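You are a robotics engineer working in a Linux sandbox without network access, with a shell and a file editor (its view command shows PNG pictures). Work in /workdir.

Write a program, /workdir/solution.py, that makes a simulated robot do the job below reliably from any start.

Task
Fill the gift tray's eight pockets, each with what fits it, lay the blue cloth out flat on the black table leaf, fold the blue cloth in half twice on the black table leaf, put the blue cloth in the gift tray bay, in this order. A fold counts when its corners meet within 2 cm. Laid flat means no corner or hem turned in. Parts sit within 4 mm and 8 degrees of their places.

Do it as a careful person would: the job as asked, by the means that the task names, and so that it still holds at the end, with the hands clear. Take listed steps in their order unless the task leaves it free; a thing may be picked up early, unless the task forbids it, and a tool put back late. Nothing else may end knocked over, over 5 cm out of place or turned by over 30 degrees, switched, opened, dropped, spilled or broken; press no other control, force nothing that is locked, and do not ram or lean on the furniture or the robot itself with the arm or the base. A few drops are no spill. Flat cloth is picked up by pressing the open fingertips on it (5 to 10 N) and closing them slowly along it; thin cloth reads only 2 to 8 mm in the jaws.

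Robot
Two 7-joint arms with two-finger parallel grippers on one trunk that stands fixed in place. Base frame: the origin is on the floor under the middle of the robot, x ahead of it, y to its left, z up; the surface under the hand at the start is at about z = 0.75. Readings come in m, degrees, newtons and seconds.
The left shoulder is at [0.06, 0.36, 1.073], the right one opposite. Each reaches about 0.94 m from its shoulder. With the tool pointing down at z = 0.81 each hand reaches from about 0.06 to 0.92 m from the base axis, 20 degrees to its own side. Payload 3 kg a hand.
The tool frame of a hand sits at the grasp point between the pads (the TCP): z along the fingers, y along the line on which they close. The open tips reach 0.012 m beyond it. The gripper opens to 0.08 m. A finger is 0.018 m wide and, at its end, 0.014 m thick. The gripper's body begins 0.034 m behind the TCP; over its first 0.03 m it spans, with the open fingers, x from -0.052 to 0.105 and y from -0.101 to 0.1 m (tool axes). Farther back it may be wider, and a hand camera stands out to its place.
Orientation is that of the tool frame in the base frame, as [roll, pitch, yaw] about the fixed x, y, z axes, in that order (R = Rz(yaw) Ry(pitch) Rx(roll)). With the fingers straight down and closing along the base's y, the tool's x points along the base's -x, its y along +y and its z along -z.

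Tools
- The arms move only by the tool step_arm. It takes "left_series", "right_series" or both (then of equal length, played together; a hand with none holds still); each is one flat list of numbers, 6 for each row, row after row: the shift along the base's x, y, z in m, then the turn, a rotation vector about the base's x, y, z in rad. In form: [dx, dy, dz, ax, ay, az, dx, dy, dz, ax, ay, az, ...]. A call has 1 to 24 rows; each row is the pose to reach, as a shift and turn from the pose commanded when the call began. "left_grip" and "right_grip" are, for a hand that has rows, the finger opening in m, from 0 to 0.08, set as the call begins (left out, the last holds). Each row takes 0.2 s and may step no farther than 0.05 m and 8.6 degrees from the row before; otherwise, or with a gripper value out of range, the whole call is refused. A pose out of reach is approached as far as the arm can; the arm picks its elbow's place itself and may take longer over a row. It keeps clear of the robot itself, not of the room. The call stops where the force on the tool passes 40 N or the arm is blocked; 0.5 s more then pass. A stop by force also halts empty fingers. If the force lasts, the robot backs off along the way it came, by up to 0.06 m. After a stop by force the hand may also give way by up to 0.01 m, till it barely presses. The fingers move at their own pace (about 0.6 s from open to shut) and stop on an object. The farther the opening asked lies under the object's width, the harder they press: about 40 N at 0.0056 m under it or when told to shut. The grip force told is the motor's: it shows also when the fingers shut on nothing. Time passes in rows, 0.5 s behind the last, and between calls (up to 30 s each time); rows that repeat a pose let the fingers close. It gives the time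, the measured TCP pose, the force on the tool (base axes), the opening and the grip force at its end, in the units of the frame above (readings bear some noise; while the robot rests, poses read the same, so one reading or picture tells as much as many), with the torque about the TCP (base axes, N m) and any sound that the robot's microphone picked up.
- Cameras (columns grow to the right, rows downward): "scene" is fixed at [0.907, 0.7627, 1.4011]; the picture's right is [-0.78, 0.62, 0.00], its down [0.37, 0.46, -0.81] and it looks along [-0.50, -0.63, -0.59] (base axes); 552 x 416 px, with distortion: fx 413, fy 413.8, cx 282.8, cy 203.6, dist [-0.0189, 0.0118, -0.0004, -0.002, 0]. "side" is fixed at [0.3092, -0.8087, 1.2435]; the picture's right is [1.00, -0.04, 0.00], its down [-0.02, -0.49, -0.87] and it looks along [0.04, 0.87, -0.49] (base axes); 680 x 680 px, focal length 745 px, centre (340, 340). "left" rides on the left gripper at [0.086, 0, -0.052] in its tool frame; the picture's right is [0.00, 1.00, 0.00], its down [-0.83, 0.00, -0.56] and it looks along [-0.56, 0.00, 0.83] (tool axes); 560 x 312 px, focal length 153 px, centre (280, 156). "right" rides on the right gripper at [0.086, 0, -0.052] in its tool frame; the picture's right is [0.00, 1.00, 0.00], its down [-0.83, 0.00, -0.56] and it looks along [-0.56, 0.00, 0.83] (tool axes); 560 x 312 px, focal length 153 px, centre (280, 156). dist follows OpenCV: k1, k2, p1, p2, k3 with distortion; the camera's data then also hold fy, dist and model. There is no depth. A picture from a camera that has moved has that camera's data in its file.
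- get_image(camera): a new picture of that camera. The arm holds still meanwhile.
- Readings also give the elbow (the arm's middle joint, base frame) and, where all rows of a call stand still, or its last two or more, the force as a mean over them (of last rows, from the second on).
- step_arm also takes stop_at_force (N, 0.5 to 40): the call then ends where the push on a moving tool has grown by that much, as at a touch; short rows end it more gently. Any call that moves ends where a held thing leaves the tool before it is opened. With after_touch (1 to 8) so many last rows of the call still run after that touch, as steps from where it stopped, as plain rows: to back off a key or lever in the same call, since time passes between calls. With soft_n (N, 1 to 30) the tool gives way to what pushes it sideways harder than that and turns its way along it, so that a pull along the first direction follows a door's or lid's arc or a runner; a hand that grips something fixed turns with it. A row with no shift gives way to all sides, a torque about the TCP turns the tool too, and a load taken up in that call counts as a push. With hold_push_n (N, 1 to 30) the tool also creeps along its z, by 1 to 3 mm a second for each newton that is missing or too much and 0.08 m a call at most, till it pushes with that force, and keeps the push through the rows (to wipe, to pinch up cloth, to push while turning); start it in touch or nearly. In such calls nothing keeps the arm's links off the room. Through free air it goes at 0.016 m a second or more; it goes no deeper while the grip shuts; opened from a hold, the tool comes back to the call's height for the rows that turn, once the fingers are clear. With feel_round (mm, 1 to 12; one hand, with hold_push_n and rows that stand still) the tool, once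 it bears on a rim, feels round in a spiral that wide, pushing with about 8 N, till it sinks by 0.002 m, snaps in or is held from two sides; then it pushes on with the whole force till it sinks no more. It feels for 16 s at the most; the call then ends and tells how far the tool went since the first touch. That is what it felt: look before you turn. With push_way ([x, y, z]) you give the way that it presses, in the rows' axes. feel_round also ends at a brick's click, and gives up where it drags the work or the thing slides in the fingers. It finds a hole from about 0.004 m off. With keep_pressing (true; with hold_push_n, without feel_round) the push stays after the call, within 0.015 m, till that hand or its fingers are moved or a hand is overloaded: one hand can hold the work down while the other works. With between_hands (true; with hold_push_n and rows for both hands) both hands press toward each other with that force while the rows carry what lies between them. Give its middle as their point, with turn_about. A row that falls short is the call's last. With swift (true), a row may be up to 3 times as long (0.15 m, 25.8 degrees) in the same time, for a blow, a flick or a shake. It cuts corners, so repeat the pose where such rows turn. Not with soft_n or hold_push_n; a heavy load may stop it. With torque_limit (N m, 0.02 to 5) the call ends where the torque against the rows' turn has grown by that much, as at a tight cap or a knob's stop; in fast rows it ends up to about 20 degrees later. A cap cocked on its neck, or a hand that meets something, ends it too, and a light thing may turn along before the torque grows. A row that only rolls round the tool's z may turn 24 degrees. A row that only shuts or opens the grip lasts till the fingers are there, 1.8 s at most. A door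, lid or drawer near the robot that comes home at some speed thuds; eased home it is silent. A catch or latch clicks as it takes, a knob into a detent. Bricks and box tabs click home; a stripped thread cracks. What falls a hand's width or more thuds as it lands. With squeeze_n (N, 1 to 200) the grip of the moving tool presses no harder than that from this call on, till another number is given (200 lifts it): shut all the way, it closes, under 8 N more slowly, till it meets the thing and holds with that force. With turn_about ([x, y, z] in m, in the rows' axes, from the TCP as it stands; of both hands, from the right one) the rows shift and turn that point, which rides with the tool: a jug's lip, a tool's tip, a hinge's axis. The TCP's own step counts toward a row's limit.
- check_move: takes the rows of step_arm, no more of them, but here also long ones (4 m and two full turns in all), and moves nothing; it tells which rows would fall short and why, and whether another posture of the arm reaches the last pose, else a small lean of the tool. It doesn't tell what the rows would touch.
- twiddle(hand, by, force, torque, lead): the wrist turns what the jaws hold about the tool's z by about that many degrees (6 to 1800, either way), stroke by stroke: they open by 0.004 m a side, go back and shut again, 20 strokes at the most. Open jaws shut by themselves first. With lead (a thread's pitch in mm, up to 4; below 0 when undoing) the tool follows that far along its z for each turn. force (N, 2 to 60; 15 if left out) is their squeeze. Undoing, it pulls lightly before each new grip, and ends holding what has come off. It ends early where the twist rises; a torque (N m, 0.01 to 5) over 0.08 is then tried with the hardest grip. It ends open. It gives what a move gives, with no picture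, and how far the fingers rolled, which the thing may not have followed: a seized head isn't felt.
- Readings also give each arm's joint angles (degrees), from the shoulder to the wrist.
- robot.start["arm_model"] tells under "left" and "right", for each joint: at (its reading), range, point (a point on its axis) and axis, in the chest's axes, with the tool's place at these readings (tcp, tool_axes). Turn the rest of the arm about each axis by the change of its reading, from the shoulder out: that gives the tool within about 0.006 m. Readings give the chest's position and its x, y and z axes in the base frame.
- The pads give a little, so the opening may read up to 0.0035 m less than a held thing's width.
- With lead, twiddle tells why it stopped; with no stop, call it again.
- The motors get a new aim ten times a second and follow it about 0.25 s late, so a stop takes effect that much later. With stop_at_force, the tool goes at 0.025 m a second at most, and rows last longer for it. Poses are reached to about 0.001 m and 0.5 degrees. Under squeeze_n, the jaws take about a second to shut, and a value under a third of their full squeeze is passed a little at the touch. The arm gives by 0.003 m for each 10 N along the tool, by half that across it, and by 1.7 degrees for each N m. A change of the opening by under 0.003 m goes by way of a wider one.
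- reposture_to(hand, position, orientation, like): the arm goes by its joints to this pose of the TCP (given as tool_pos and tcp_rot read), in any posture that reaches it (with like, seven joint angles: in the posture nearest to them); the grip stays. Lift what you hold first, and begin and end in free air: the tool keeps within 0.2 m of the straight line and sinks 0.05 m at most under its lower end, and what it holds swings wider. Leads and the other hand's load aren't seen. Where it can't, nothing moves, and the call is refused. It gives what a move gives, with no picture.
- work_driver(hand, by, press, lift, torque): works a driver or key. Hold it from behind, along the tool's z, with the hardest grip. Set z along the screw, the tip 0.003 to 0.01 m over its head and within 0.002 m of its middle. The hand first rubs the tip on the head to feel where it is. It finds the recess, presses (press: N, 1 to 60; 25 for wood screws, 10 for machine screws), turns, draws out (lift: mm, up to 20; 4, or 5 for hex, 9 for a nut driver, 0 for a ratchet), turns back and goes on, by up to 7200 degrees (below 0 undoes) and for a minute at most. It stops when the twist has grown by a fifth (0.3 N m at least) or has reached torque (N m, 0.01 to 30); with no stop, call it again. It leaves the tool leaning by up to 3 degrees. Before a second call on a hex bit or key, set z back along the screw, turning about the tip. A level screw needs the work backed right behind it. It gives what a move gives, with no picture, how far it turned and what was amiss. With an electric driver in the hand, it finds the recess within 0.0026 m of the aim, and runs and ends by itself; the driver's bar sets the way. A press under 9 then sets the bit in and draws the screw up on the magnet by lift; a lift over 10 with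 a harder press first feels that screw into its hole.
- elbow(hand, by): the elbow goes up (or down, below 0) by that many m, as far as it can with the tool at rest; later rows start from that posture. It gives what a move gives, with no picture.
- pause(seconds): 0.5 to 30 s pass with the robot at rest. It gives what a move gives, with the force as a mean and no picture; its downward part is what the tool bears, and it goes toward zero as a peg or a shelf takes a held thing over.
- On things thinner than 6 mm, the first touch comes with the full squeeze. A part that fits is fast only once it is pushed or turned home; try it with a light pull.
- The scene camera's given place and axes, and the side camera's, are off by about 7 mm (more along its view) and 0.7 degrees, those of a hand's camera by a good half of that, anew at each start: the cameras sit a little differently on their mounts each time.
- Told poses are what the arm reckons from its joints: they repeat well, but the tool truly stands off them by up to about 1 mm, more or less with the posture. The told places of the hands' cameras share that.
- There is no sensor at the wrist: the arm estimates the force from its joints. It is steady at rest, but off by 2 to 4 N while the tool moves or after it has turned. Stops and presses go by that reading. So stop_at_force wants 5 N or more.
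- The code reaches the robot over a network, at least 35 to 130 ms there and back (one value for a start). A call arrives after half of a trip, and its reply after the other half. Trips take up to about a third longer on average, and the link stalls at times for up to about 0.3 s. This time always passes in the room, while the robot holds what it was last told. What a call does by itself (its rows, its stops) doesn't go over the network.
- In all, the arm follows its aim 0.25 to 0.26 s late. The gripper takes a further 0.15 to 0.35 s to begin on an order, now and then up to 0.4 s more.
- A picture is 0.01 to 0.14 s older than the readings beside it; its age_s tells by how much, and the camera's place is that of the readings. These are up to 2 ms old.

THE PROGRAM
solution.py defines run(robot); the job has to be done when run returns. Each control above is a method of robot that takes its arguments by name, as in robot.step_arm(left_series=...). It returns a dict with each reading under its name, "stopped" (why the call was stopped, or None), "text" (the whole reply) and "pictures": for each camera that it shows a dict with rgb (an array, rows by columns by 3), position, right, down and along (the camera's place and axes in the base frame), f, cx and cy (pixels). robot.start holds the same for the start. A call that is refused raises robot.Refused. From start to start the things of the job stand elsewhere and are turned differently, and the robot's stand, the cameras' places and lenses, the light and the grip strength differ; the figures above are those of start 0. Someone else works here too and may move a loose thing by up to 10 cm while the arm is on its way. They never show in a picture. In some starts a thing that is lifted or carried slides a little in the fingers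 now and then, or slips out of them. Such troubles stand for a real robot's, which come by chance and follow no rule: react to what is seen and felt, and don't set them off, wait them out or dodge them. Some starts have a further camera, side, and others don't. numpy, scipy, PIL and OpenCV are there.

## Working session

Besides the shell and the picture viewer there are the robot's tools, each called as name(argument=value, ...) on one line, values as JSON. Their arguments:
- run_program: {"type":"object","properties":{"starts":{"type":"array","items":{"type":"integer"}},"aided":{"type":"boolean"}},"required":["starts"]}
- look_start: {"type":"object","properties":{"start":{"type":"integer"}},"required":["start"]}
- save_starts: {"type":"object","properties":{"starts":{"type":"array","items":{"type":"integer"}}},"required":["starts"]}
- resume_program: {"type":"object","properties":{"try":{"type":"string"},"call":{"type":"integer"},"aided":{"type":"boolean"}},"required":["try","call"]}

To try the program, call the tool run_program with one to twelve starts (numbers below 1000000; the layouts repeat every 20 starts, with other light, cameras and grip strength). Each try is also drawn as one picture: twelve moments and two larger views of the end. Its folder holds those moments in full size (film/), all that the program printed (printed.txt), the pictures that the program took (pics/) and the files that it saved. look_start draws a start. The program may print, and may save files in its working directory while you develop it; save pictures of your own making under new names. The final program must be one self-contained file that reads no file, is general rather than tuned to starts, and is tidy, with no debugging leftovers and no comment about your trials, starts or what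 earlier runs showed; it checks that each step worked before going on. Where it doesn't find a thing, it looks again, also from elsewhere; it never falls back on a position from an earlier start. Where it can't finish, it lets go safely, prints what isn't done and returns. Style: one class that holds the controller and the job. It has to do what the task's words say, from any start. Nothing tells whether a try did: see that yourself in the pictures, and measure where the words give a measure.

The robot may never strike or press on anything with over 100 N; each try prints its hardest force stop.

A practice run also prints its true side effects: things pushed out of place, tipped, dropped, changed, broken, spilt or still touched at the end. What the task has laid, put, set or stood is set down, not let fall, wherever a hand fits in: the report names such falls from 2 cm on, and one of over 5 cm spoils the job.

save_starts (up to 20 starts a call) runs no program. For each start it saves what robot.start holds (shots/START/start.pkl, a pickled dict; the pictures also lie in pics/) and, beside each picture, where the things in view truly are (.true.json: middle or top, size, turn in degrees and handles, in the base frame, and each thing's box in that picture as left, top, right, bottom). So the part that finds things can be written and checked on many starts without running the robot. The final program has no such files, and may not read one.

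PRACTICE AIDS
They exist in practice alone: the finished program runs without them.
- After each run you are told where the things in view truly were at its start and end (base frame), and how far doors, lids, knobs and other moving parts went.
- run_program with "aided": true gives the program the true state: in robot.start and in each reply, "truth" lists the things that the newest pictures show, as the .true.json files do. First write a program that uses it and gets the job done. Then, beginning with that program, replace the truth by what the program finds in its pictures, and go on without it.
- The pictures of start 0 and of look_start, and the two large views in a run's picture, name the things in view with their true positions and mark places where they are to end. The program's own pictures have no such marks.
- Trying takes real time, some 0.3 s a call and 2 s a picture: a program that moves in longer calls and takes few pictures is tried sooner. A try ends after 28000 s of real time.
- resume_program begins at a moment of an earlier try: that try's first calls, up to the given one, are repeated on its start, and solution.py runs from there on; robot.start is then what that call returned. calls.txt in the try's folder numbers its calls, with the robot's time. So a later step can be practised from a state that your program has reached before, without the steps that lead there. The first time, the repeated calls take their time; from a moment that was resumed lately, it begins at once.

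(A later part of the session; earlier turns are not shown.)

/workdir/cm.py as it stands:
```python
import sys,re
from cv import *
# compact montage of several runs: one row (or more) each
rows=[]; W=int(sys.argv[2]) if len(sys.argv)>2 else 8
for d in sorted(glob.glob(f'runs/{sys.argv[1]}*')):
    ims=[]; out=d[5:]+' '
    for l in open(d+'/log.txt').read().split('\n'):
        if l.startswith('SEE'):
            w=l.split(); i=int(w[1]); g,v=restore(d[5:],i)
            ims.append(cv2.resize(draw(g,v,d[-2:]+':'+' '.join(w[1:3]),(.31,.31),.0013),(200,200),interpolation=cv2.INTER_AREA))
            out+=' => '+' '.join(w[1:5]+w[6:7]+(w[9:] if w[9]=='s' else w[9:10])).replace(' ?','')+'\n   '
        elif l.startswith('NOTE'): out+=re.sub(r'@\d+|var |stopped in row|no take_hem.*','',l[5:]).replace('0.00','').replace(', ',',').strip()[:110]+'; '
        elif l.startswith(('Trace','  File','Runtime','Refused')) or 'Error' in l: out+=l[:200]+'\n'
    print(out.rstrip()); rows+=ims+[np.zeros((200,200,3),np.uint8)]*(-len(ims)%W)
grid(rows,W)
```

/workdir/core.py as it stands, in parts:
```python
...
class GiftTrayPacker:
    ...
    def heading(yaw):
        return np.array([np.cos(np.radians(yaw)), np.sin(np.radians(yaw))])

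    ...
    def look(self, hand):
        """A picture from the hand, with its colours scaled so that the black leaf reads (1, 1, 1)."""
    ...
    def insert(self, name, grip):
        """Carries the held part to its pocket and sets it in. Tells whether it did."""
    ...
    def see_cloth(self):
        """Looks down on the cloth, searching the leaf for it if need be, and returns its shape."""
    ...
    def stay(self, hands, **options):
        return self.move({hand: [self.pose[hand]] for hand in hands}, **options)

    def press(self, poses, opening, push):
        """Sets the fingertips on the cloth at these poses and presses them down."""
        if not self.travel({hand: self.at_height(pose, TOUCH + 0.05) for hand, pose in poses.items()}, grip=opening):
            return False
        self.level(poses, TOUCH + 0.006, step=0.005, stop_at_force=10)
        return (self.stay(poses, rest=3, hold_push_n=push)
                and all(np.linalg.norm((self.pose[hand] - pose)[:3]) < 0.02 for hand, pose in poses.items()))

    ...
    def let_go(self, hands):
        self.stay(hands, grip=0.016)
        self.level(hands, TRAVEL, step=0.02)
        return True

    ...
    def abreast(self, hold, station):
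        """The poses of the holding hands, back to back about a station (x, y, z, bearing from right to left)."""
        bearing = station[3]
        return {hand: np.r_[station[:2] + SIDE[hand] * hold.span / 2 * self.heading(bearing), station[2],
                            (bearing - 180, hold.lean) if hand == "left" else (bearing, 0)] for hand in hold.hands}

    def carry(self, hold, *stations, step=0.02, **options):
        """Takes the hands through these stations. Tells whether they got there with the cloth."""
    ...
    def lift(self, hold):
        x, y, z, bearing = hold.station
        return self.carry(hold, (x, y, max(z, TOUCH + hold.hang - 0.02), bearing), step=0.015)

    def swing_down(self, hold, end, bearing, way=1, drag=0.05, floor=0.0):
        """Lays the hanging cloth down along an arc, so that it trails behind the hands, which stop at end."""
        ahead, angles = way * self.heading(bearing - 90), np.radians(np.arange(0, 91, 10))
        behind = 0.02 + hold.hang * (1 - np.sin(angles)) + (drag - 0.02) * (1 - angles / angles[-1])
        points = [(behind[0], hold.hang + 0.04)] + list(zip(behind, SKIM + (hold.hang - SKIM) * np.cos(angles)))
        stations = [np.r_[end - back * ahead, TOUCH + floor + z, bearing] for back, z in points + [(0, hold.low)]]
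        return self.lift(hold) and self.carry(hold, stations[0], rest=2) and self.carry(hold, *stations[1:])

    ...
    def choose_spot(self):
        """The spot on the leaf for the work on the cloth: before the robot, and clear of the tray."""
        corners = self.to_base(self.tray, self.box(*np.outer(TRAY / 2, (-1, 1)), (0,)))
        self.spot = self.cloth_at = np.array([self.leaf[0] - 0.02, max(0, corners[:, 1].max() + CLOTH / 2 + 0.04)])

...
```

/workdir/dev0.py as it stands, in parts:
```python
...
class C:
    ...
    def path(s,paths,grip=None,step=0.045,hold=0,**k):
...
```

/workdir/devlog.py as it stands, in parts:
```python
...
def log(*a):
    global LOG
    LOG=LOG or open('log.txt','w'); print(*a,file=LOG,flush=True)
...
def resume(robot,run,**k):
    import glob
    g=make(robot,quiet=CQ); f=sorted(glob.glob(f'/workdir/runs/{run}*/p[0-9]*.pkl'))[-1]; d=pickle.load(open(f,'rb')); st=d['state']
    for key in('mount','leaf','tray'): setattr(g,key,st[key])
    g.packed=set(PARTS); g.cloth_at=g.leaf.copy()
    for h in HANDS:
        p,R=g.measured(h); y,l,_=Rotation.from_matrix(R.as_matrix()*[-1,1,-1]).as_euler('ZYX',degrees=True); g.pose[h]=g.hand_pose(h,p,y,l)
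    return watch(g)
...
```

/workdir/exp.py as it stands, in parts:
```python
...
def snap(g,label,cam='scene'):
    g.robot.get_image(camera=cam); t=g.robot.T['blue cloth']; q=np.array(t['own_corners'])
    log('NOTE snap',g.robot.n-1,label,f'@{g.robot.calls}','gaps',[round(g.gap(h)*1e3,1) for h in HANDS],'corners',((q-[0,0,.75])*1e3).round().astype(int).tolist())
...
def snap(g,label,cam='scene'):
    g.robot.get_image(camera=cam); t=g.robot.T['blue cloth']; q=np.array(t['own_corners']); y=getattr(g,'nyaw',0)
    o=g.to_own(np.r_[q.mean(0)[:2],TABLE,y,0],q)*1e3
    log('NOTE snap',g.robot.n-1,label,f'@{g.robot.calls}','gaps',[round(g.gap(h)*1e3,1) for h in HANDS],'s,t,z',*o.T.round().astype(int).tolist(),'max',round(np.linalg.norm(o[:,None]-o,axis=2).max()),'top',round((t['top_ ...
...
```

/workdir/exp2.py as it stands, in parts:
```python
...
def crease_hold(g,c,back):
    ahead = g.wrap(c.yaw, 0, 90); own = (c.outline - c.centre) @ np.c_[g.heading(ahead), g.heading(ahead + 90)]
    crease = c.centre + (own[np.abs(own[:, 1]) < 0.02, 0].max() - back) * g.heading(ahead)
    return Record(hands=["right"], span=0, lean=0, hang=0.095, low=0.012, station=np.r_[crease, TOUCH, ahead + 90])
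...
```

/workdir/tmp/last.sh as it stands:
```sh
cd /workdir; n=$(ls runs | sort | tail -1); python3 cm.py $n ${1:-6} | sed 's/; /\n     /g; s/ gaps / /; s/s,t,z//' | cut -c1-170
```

View /workdir/tmp/a.png

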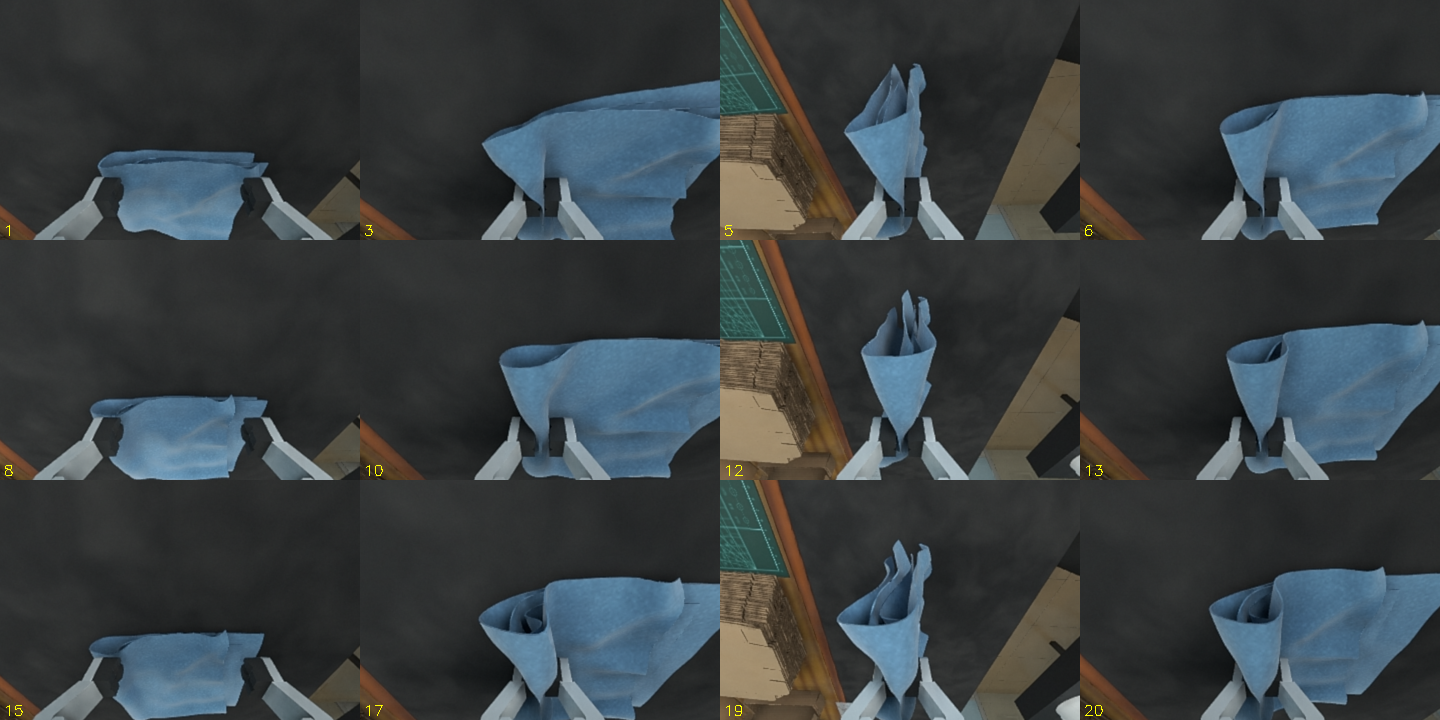

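```bash
cd /workdir; cat >> exp2.py <<'E'
def sweep(g,c,a=.03,op=.045,t=-.03,f=7,n=5):
    h=crease_hold(g,c,a-op/2); ah=h.station[3]-90; h.station[:2]+=t*g.heading(ah+90); R=['right']
    if not g.press(g.abreast(h,h.station),op,f): return None
    for k in range(1,n+1):
        h.station[:2]-=op/2/n*g.heading(ah)
        g.go('right',np.r_[h.station[:2],g.pose['right'][2:]],hold_push_n=f,grip=op*(1-k/n),squeeze_n=30)
    g.stay(R,rest=1,hold_push_n=4,grip=0,squeeze_n=30)
    return h
E
cat > solution.py <<'E'
import sys; sys.path.insert(0,'/workdir')
from exp2 import *
def run(robot):
    try:
        g=resume(robot,'047_start79'); g.choose_spot(); c=g.see_cloth(); R=['right']
        for t in(-.03,-.03,-.045,-.045):
            h=sweep(g,c,t=t)
            snap(g,'pinch'); g.look('right'); g.lift(h); g.carry(h,h.station+[0,0,.06,0],rest=2); snap(g,'hang'); g.look('right')
            g.swing_down(h,g.spot+[.05,t],90); g.look('right'); g.let_go(R); c=g.see_cloth()
            if c.size[1]>.16: break
    except Exception: log(traceback.format_exc()); print('EXC')
E
```

```text
(no output)
```

resume_program(try="047_start79", call=363, aided=true)

```text
start 79: the program ran to its end; ended at 776 s after 96 calls; force stops 0; side effects: none; picture: runs/052_start79/film.png
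truly, at the start (base frame, m): gift tray middle [0.58, -0.331, 0.758], turned 87.0 degrees; cleaner bottle middle [0.672, 0.016, 0.763], turned -86.0 degrees; mini driver middle [0.463, 0.165, 0.758], turned -165.0 degrees; lens brush middle [0.599, 0.19, 0.759], turned 42.0 degrees; gel pot middle [0.464, 0.07, 0.761], turned -25.0 degrees; pad pot middle [0.678, 0.185, 0.76], turned 44.0 degrees; screw vial middle [0.734, 0.078, 0.763], turned 171.0 degrees; hook box middle [0.607, 0.063, 0.759], turned -133.0 degrees; wax cube middle [0.573, 0.333, 0.761], turned 33.0 degrees; blue cloth middle [0.56, -0.078, 0.764], its own corners [[0.536, 0.016, 0.751], [0.543, -0.088, 0.75], [0.607, -0.204, 0.751], [0.629, 0.003, 0.751]], 39% lying open; black table leaf top [0.568, -0.05, 0.75], turned -90.0 degrees; gift tray bay top [0.521, -0.328, 0.753], turned 87.0 degrees; left temple arm middle [0.8, -0.209, 0.779], turned to -0.0 degrees (shut 85.0, open 0.0); corner tab middle [0.804, 0.162, 0.805], turned to 0.0 degrees (shut 0.0, open 90.0); corner tab middle [0.803, 0.16, 0.803], turned to 0.0 degrees (shut 0.0, open 90.0); box near end wall middle [0.796, 0.116, 0.806], turned to 3.0 degrees (shut 0.0, open 90.0)
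truly, at the end (base frame, m): gift tray middle [0.578, -0.333, 0.758], turned 87.0 degrees; cleaner bottle middle [0.65, -0.373, 0.767], turned 87.0 degrees; mini driver middle [0.612, -0.377, 0.762], turned 87.0 degrees; lens brush middle [0.617, -0.283, 0.763], turned 87.0 degrees; gel pot middle [0.658, -0.275, 0.765], turned 137.0 degrees; pad pot middle [0.693, -0.313, 0.764], turned 23.0 degrees; screw vial middle [0.701, -0.27, 0.767], turned 150.0 degrees; hook box middle [0.69, -0.402, 0.763], turned -93.0 degrees; wax cube middle [0.692, -0.357, 0.765], turned -3.0 degrees; blue cloth middle [0.544, -0.016, 0.76], its own corners [[0.501, -0.087, 0.751], [0.511, -0.069, 0.752], [0.525, -0.09, 0.751], [0.531, -0.024, 0.75]], 24% lying open; black table leaf top [0.568, -0.05, 0.75], turned -90.0 degrees; gift tray bay top [0.519, -0.33, 0.753], turned 87.0 degrees; corner tab middle [0.791, 0.069, 0.807], turned to 5.0 degrees (shut 0.0, open 90.0); corner tab middle [0.791, 0.067, 0.804], turned to 0.0 degrees (shut 0.0, open 90.0); box near end wall middle [0.796, 0.116, 0.806], turned to 3.0 degrees (shut 0.0, open 90.0); box near end wall middle [0.795, 0.114, 0.803], turned to 0.0 degrees (shut 0.0, open 90.0)
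truly, parts that move: left temple arm turns from 85 (shut) to 0 (open) degrees: -0 at the start, -0 to -0 on the way, -0 at the end; corner tab turns from 0 (shut) to 90 (open) degrees: 0 at the start, 0 to 5 on the way, 5 at the end; corner tab turns from 0 (shut) to 90 (open) degrees: 0 at the start, 0 to 0 on the way, 0 at the end; box near end wall turns from 0 (shut) to 90 (open) degrees: 3 at the start, 0 to 3 on the way, 0 at the end; box near end wall turns from 0 (shut) to 90 (open) degrees: 3 at the start, 3 to 3 on the way, 3 at the end; box near end wall turns from 0 (shut) to 90 (open) degrees: 0 at the start, 0 to 0 on the way, 0 at the end
```

```bash
sh /workdir/tmp/last.sh 5
```

```text
052_start79  => 0 SQUARE @4 0.25 [130,132] s [-7,0,1,6] t [3,4,1,-8] z [1,2,2,1] MAX 17
   snap 1 pinch  [16.0,10.0]  [-7,1,2,6] [3,4,1,-7] [1,2,2,1] max 16 top 23 0.23
     snap 3 hang  gaps [16.0,9.6] s,t,z [3,-9,-11,17] [-10,-1,2,8] [26,45,45,26] max 34 top 147 0.11
      => 6 SQUARE @27 0.26 [129,132] [16,3,64,74]
   snap 7 pinch  [16.0,3.2]  [-23,-7,4,25] [-15,-10,-17,42] [2,2,1,2] max 75 top 21 0.24
     snap 9 hang  gaps [16.0,3.2] s,t,z [-3,-7,-8,17] [-15,-3,-20,37] [29,46,59,38] max 66 top 152 0.1
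      => 12 SQUARE @50 0.25 [129,130] [18,16,65,73]
   snap 13 pinch  [16.0,2.4]  [-19,-6,1,24] [-16,-6,-20,41] [3,2,1,2] max 72 top 24 0.25
     snap 15 hang  gaps [16.0,2.4] s,t,z [-7,-9,-2,19] [-18,7,-9,19] [34,52,59,38] max 45 top 155 0.11
      => 18 SQUARE @73 0.26 [130,132] [26,11,65,69]
   snap 19 pinch  [16.0,2.8]  [-23,2,5,16] [-14,-8,-20,43] [2,1,1,3] max 69 top 25 0.25
     snap 21 hang  gaps [16.0,2.4] s,t,z [-12,-9,-1,21] [-14,5,-8,17] [34,57,59,39] max 46 top 159 0.11
      => 24 SQUARE @96 0.24 [128,133] [21,25,66,70]
```

View /workdir/tmp/a.png

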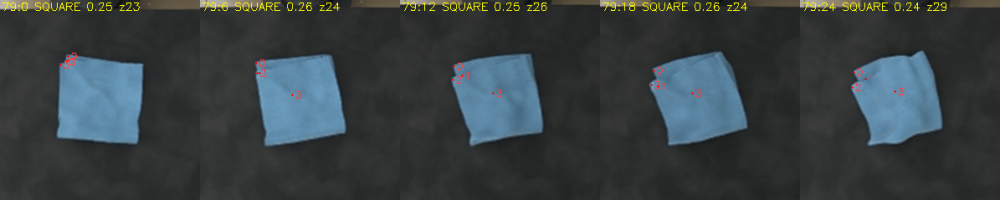

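```bash
cd /workdir; wc -l src/*.py; cat src/a_head.py src/b_geom.py src/c_move.py
```

```text
   85 src/a_head.py
   55 src/b_geom.py
  107 src/c_move.py
  214 src/d_see.py
  142 src/e_find.py
  284 src/f_parts.py
   90 src/g_cloth_see.py
  265 src/h_cloth.py
   14 src/z_run.py
 1256 total
"""Packs the gift tray: eight parts into their pockets, then the cloth, folded twice, into the bay.

A hand's pose is (x, y, z, yaw, lean) in m and degrees. At yaw 0 and lean 0 the fingers point
down, close along y, and the hand's camera is on the robot's side; lean turns the hand about the
line on which the fingers close. A thing's pose is (x, y, z of its foot, yaw, pitch).
"""
from itertools import permutations, product
from types import SimpleNamespace as Record

import cv2
import numpy as np
from scipy import ndimage
from scipy.optimize import least_squares
from scipy.spatial.transform import Rotation

HANDS = ("left", "right")
SIDE = {"left": 1, "right": -1}
OTHER = {"left": "right", "right": "left"}
TABLE = 0.75
TIP = 0.012                   # the fingertips reach this far beyond the TCP
TRAVEL = TABLE + 0.1          # TCP height at which a held part clears all that lies on the leaf
HOVER = np.array([0, 0, 0.04, 0, 0])
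GRIP_DEPTH = 0.008            # how far the fingertips reach down a part's sides
LEANS = (0, 8, -8, 16, -16, 24)
LEAF = np.array([0.32, 1.28])
CLOTH = 0.25                  # the side of the square cloth
CORNER_INSET = 0.039          # from a corner of the cloth to its pinch
TOUCH = TABLE + TIP + 0.002   # TCP height at which the fingertips touch flat cloth
SKIM = 0.02                   # room under the fingertips for cloth that is drawn along
ONE_PLY, TWO_PLIES = 0.0007, 0.0022    # the least that a pleat of cloth reads in the jaws
CLEAR = np.array([0.02, 0.04])         # from the work spot to where the cloth has room to turn
STAND = 0.17                  # x of the front of the robot's stand

# The tray in its own frame: the bay lies toward +y, the foam insert toward -y.
TRAY = np.array([0.186, 0.284])
TRAY_FLOOR, FOAM_TOP, TRAY_RIM = 0.0036, 0.013, 0.016
FOAM_X, FOAM_Y = 0.09, (-0.139, -0.021)
BAY, BAY_Y = np.array([0.176, 0.158]), 0.0585

# The parts in packing order, which keeps the fingers clear of those already packed.
# body: the coloured block or pot that is gripped; edge: its rounding; nose: what stands out from its +x end;
# turns: in how many ways it fits its pocket (0: round); jaws: the hand's yaws in the tray's frame
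# that leave room for the fingers; colour: ranges of hue, saturation, and brightness over the leaf's.
PARTS = {
    "mini driver": Record(body=(0.050, 0.016, 0.016), edge=0.0025, nose=(0.034, 0.003), turns=2,
                          pocket=(-0.042, -0.037), jaws=(0,), colour=((-10, 11), (0.38, 1), (1.2, 2.2))),
    "lens brush": Record(body=(0.046, 0.020, 0.018), edge=0.003, nose=(0.022, 0.015), turns=2,
                         pocket=(0.051, -0.037), jaws=(0,), colour=((40, 66), (0.35, 1), (1.8, 2.8))),
    "hook box": Record(body=(0.040, 0.028, 0.018), edge=0.0002, nose=None, turns=2,
                       pocket=(-0.064, -0.116), jaws=(0, 90), colour=((-60, -5), (0.08, 0.45), (1.6, 3))),
    "wax cube": Record(body=(0.024, 0.024, 0.022), edge=0.0015, nose=None, turns=4,
                       pocket=(-0.018, -0.116), jaws=(0,), colour=((88, 138), (0.25, 1), (1.1, 2))),
    "screw vial": Record(body=(0.022, 0.022, 0.026), edge=0.001, nose=None, turns=0,
                         pocket=(0.068, -0.121), jaws=(0, 90), colour=((0, 360), (0, 0.2), (1.7, 2.4))),
    "pad pot": Record(body=(0.031, 0.031, 0.020), edge=0.001, nose=None, turns=0,
                      pocket=(0.024, -0.115), jaws=(0,), colour=((20, 39), (0.35, 1), (2.3, 3.3))),
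    "gel pot": Record(body=(0.040, 0.040, 0.022), edge=0.001, nose=None, turns=0,
                      pocket=(0.062, -0.079), jaws=(90,), colour=((243, 298), (0.15, 1), (1.3, 2.2))),
    "cleaner bottle": Record(body=(0.066, 0.026, 0.026), edge=0.003, nose=(0.030, 0.02), turns=2,
                             pocket=(-0.036, -0.075), jaws=(0,), colour=((148, 184), (0.22, 1), (1.3, 2.2))),
}
CLOTH_COLOUR = ((190, 226), (0.16, 0.8), (1.2, 2))
TRAY_COLOUR = ((195, 230), (0.2, 1), (0.6, 1))
FOAM_COLOUR = ((0, 360), (0, 0.28), (1.9, 2.8))


class GiftTrayPacker:
    """Drives both arms, reads the hands' cameras and does the job."""

    def __init__(self, robot):
        self.robot = robot
        self.reading = robot.pause(seconds=0.5)
        self.ordered = {hand: self.measured(hand) for hand in HANDS}
        self.pose = {hand: np.r_[self.ordered[hand][0], 0, 0] for hand in HANDS}
        self.mount = {hand: np.zeros(6) for hand in HANDS}
        self.leaf = None
        self.tray = None
        self.spot = None
        self.cloth_at = None
        self.chance = np.random.default_rng(0)
        self.seen = {}
        self.failed = {name: [] for name in PARTS}
        self.moved = []
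        self.packed = set()

    # ------------------------------------------------------------------ geometry

    @staticmethod
    def wrap(angle, about=0.0, period=360.0):
        return (angle - about + period / 2) % period - period / 2 + about

    @staticmethod
    def heading(yaw):
        return np.array([np.cos(np.radians(yaw)), np.sin(np.radians(yaw))])

    @staticmethod
    def bearing(vector):
        return np.degrees(np.arctan2(vector[1], vector[0]))

    @staticmethod
    def axes(pose):
        """The rotation matrix of a thing's pose."""
        (cy, cp), (sy, sp) = np.cos(np.radians(pose[3:5])), np.sin(np.radians(pose[3:5]))
        return np.array([[cy * cp, -sy, cy * sp], [sy * cp, cy, sy * sp], [-sp, 0, cp]])

    def tool_turn(self, pose):
        return Rotation.from_matrix(self.axes(pose) * [-1, 1, -1])

    def to_base(self, pose, points):
        return np.asarray(points) @ self.axes(pose).T + pose[:3]

    def to_own(self, pose, points):
        return (np.asarray(points) - pose[:3]) @ self.axes(pose)

    @staticmethod
    def at_height(pose, z):
        return np.r_[pose[:2], z, pose[3:]]

    @staticmethod
    def box(xs, ys, zs):
        return np.array(list(product(xs, ys, zs)))

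    @staticmethod
    def shoulder(hand):
        return np.array([0.06, 0.36 * SIDE[hand], 1.073])

    def hand_pose(self, hand, point, yaw, lean=0.0):
        """The pose with its yaw brought into the range of the wrist."""
        outward = self.bearing(np.asarray(point[:2]) - self.shoulder(hand)[:2])
        return np.r_[point, self.wrap(yaw, outward - 45 * SIDE[hand]), lean]

    def strain(self, hand, pose):
        """0 where the arm is at ease, growing toward 1 at the end of its reach or wrist turn, or beside the other arm."""
        way = pose[:3] - self.shoulder(hand)
        own = way @ self.axes(pose)
        wrist = np.hypot(np.hypot(*own[:2]) - 0.088, own[2] + 0.207)
        twist = abs(pose[3] - self.bearing(way) + 45 * SIDE[hand])
        room = np.linalg.norm((self.to_base(pose, (0, 0, 0.207)) - self.shoulder(OTHER[hand]))[:2])
        return max(0, (0.235 - wrist) / 0.045, (wrist - 0.66) / 0.035, (twist + abs(pose[4]) - 140) / 22, (0.27 - room) / 0.04)

    # ------------------------------------------------------------------ motion

    def measured(self, hand):
        return (np.array(self.reading[hand + "_tool_pos"]),
                Rotation.from_euler("xyz", self.reading[hand + "_tcp_rot"], degrees=True))

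    def gap(self, hand):
        return self.reading[hand + "_finger_gap"]

    def empty(self, hand):
        return self.gap(hand) < 0.008

    def move(self, ways, step=0.045, grip=None, rest=0, **options):
        """Takes each hand through its list of poses, all together. Tells whether they arrived."""
        for _ in range(12):
            rows = {hand: [self.pose[hand]] for hand in ways}
            for goals in zip(*ways.values()):
                spans = [goal - rows[hand][-1] for hand, goal in zip(ways, goals)]
                count = max(max(np.linalg.norm(s[:3]) / step, np.linalg.norm(s[3:]) / 7, 1) for s in spans)
                for hand, goal in zip(ways, goals):
                    rows[hand] += list(np.linspace(rows[hand][-1], goal, int(np.ceil(count - 1e-6)) + 1)[1:])
            rows, rest = {hand: poses[1:] + poses[-1:] * rest for hand, poses in rows.items()}, 0
            if not self.send({hand: poses[:24] for hand, poses in rows.items()}, grip, options):
                return False
            ways = {hand: poses[24:] for hand, poses in rows.items()}
            if not any(ways.values()):
                misses = np.array([self.pose[hand] - poses[-1] for hand, poses in rows.items()])
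                return bool((np.abs(misses) < (0.006, 0.006, 0.1 if "hold_push_n" in options else 0.006, 4, 4)).all())
        return False

    def send(self, rows, grip, options):
        """One call of step_arm; keeps track of the pose that the robot counts the next rows from."""
        call, ends = dict(options), {}
        for hand, poses in rows.items():
            place, turn = self.ordered[hand]
            shifts = [np.r_[p[:3] - place, (self.tool_turn(p) * turn.inv()).as_rotvec()] for p in poses]
            call[hand + "_series"] = np.ravel(shifts).tolist()
            ends[hand] = np.array(poses[-1])
            if grip is not None:
                call[hand + "_grip"] = float(grip)
        self.reading = self.robot.step_arm(**call)
        stopped = bool(self.reading["stopped"])
        for hand, end in ends.items():
            place, turn = self.measured(hand)
            if (self.tool_turn(end) * turn.inv()).magnitude() > 0.025:
                yaw, lean, _ = Rotation.from_matrix(turn.as_matrix() * [-1, 1, -1]).as_euler("ZYX", degrees=True)
                end[3:] = self.wrap(yaw, end[3]), lean
            if stopped or "hold_push_n" in options or np.linalg.norm(place - end[:3]) > 0.003:
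                end[:3] = place
            self.pose[hand], self.ordered[hand] = end, (end[:3].copy(), self.tool_turn(end))
        return not stopped

    def go(self, hand, *poses, **options):
        return self.move({hand: poses or [self.pose[hand]]}, **options)

    def travel(self, goals, **options):
        """Up, across around the shoulder, and down to each hand's goal."""
        ways = {}
        for hand, goal in goals.items():
            start, end = (self.at_height(p, max(p[2], TRAVEL)) for p in (self.pose[hand], goal))
            middle = (start + end) / 2
            if np.linalg.norm(end[:2] - start[:2]) > 0.15:
                middle[:2] = self.in_reach(hand, middle[:2])
            ways[hand] = [start, middle, end, goal]
        return self.move(ways, **options)

    def lower(self, hand, goal, **options):
        """Goes down to the goal; an arm that is cramped near its shoulder swings its elbow aside for it."""
        if self.go(hand, goal, **options):
            return True
        if self.reading["stopped"]:
            return False
        self.reading = self.robot.elbow(hand=hand, by=-0.08)
        return self.go(hand, goal, **options)

    def settle(self, hand, goal):
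        """Goes to the pose and takes out what error the joints tell."""
        if not self.lower(hand, goal, step=0.015, rest=1):
            return False
        for _ in range(3):
            place, turn = self.measured(hand)
            error = np.r_[goal[:2] - place[:2], 0, (self.tool_turn(goal) * turn.inv()).as_rotvec(degrees=True)[2], 0]
            if np.linalg.norm(error[:2]) < 0.0004 and abs(error[3]) < 0.25:
                break
            self.go(hand, self.pose[hand] + 0.6 * np.clip(error, -1, 1), step=0.015)
        return True

    def in_reach(self, hand, spot):
        way = spot - self.shoulder(hand)[:2]
        return spot + way * (np.clip(np.linalg.norm(way), 0.32, 0.74) / np.linalg.norm(way) - 1)

    def lookout(self, hand, spot, height, yaw=0.0):
        """A pose from which the camera sees the spot on the table from about that height."""
        point = self.in_reach(hand, np.asarray(spot[:2]) + 0.063 * self.heading(yaw))
        return self.hand_pose(hand, np.r_[point, TABLE + height - 0.078], yaw, 20)

    def park(self, hand):
        """Puts the hand aside, with its elbow up."""
        goal = np.array([0.38, 0.58 * SIDE[hand], TABLE + 0.28, 0, 0])
        if np.abs(self.pose[hand] - goal).max() > 0.01:
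            self.travel({hand: goal})
        if abs(self.reading[hand + "_joint angles"][2]) > 55:
            self.reading = self.robot.elbow(hand=hand, by=0.3)

    def make_room(self, hand):
        self.park(OTHER[hand])
```

```bash
cd /workdir; cat src/g_cloth_see.py src/z_run.py
```

```text
    # ------------------------------------------------------------------ seeing the cloth

    def cloth_mask(self, view, spots, z=TABLE + 0.002):
        """The spots that the cloth covers on the leaf, as the view shows it."""
        blue = self.chart(view, view.rgb[..., 2] - view.rgb[..., 0], spots, z)
        sure = self.chart(view, self.likeness(view, CLOTH_COLOUR), spots, z) > 0.5
        tray = self.to_base(self.tray, self.box(*np.outer(TRAY / 2 + 0.002, (-1, 1)), (0, TRAY_RIM)))
        free = self.chart(view, self.shade(view, [tray]), spots, z) < 0.5
        sure &= free & (self.outside(spots, self.leaf, LEAF) < 0)
        if not sure.any():
            return sure
        blobs, count = ndimage.label(ndimage.binary_opening(free & (blue > 0.45 * np.median(blue[sure])), iterations=2))
        largest = np.bincount(blobs[sure], minlength=count + 2)[1:].argmax() + 1
        return ndimage.binary_fill_holes(blobs == largest)

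    def trace(self, mask, spots):
        """The shape in a map of 1 mm cells: its area, middle, outline (anticlockwise) and tips, and the rectangle
        round it: centre, size (the shorter side first) and yaw (of the shorter side)."""
        contour = max(cv2.findContours(mask.astype(np.uint8), cv2.RETR_EXTERNAL, cv2.CHAIN_APPROX_NONE)[0], key=len)
        ring = ndimage.gaussian_filter1d(spots[contour[:, 0, 1], contour[:, 0, 0]], 1, axis=0, mode="wrap")
        outline = self.along(ring, 0.001)[0]
        centre, size, yaw = cv2.minAreaRect((outline * 1000).astype(np.float32))
        return Record(mask=mask, spots=spots, area=mask.sum() * 1e-6, middle=spots[mask].mean(0), outline=outline,
                      tips=self.tips(outline), centre=np.array(centre) / 1000, size=np.sort(size) / 1000,
                      yaw=yaw + 90 * (size[0] > size[1]))

    def tips(self, outline):
        """The points of an outline that may be corners, each with how blunt and crooked it is."""
        ahead, behind = np.roll(outline, -14, 0) - outline, np.roll(outline, 14, 0) - outline
        angles = (self.bearing(behind.T) - self.bearing(ahead.T)) % 360
        tips = []
        for index in np.flatnonzero((angles < 135) & (angles == ndimage.minimum_filter1d(angles, 29, mode="wrap"))):
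            arms = [outline.take(index + way * np.arange(5, 27), 0, mode="wrap") for way in (1, -1)]
            lines = [np.polyfit(np.arange(len(arm)), arm, 1) for arm in arms]
            ways = [slope / np.linalg.norm(slope) for slope, _ in lines]
            angle = (self.bearing(ways[1]) - self.bearing(ways[0])) % 360
            if 25 < angle < 135:
                place = lines[0][1] + ways[0] * np.linalg.solve(np.c_[ways[0], -ways[1]], lines[1][1] - lines[0][1])[0]
                blunt = np.linalg.norm(outline - place, axis=1).min()
                crooked = sum(np.std(arm @ [-way[1], way[0]]) for arm, way in zip(arms, ways))
                inward = self.bearing(ways[0] + ways[1])
                radius = blunt / (1 / np.sin(np.radians(angle / 2)) - 1)
                faults = (angle - 92) / 10, (78 - angle) / 20, (radius - 0.007) / 0.003, (crooked - 0.0005) / 0.0004
                tips.append(Record(index=index, place=place + max(0, blunt - 0.002) * self.heading(inward), angle=angle,
                                   inward=inward, doubt=np.maximum(faults, 0).sum()))
        for outward in (-120, -60, 60, 120):
            index = (outline @ self.heading(outward)).argmax()
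            if all(np.linalg.norm(tip.place - outline[index]) > 0.03 for tip in tips):
                tips.append(Record(index=index, place=outline[index], angle=135, inward=outward + 180, doubt=6))
        return tips

    def find_tip(self, cloth, place, inward):
        """The tip of the cloth that is most like one expected at that place."""
        return min(cloth.tips, key=lambda tip: (np.linalg.norm(tip.place - place) / 0.015 + min(tip.doubt, 4) / 2
                                                + abs(self.wrap(tip.inward - inward)) / 30))

    @staticmethod
    def fills(cloth, least, most, share):
        """Whether the cloth's shape is a rectangle of a size between these two."""
        return bool((cloth.size > least).all() and (cloth.size < most).all() and cloth.area > share * cloth.size.prod())

    def is_flat(self, cloth):
        corners = [tip for tip in cloth.tips if tip.doubt < 3 and np.linalg.norm(tip.place - cloth.centre) > 0.66 * CLOTH]
        return len(corners) == 4 and cloth.area > 0.94 * CLOTH ** 2 and self.fills(cloth, CLOTH - 0.009, CLOTH + 0.016, 0.92)

    def is_strip(self, cloth):
        return self.fills(cloth, (CLOTH / 2 - 0.01, CLOTH - 0.01), (CLOTH / 2 + 0.01, CLOTH + 0.014), 0.9)

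    def is_square(self, cloth):
        return self.fills(cloth, CLOTH / 2 - 0.012, CLOTH / 2 + 0.014, 0.87)

    def see_cloth(self):
        """Looks down on the cloth, searching the leaf for it if need be, and returns its shape."""
        self.make_room("right")
        places = [self.cloth_at] + [self.leaf + [0, y] for y in (0, 0.3, -0.3)]
        for _ in range(7):
            if not places:
                break
            place = places.pop(0)
            self.travel({"right": self.lookout("right", place, 0.32)}, grip=0.08, rest=1)
            spots = self.grid((self.leaf[0], place[1]), (0.5, 0.8), 0.001)
            mask = self.cloth_mask(self.look("right"), spots)
            if mask.sum() > 4000:
                cloth = self.trace(mask, spots)
                self.cloth_at = cloth.middle
                if np.linalg.norm(cloth.middle - place) < 0.06:
                    return cloth
                places.insert(0, cloth.middle)
        raise RuntimeError("the blue cloth was not found")

    def choose_spot(self):
        """The spot on the leaf for the work on the cloth: before the robot, and clear of the tray."""
        corners = self.to_base(self.tray, self.box(*np.outer(TRAY / 2, (-1, 1)), (0,)))
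        self.spot = self.cloth_at = np.array([self.leaf[0] - 0.02, max(0, corners[:, 1].max() + CLOTH / 2 + 0.04)])

    def run(self):
        self.find_leaf_and_tray()
        self.calibrate_right()
        self.fill_pockets()
        self.choose_spot()


def run(robot):
    GiftTrayPacker(robot).run()
```

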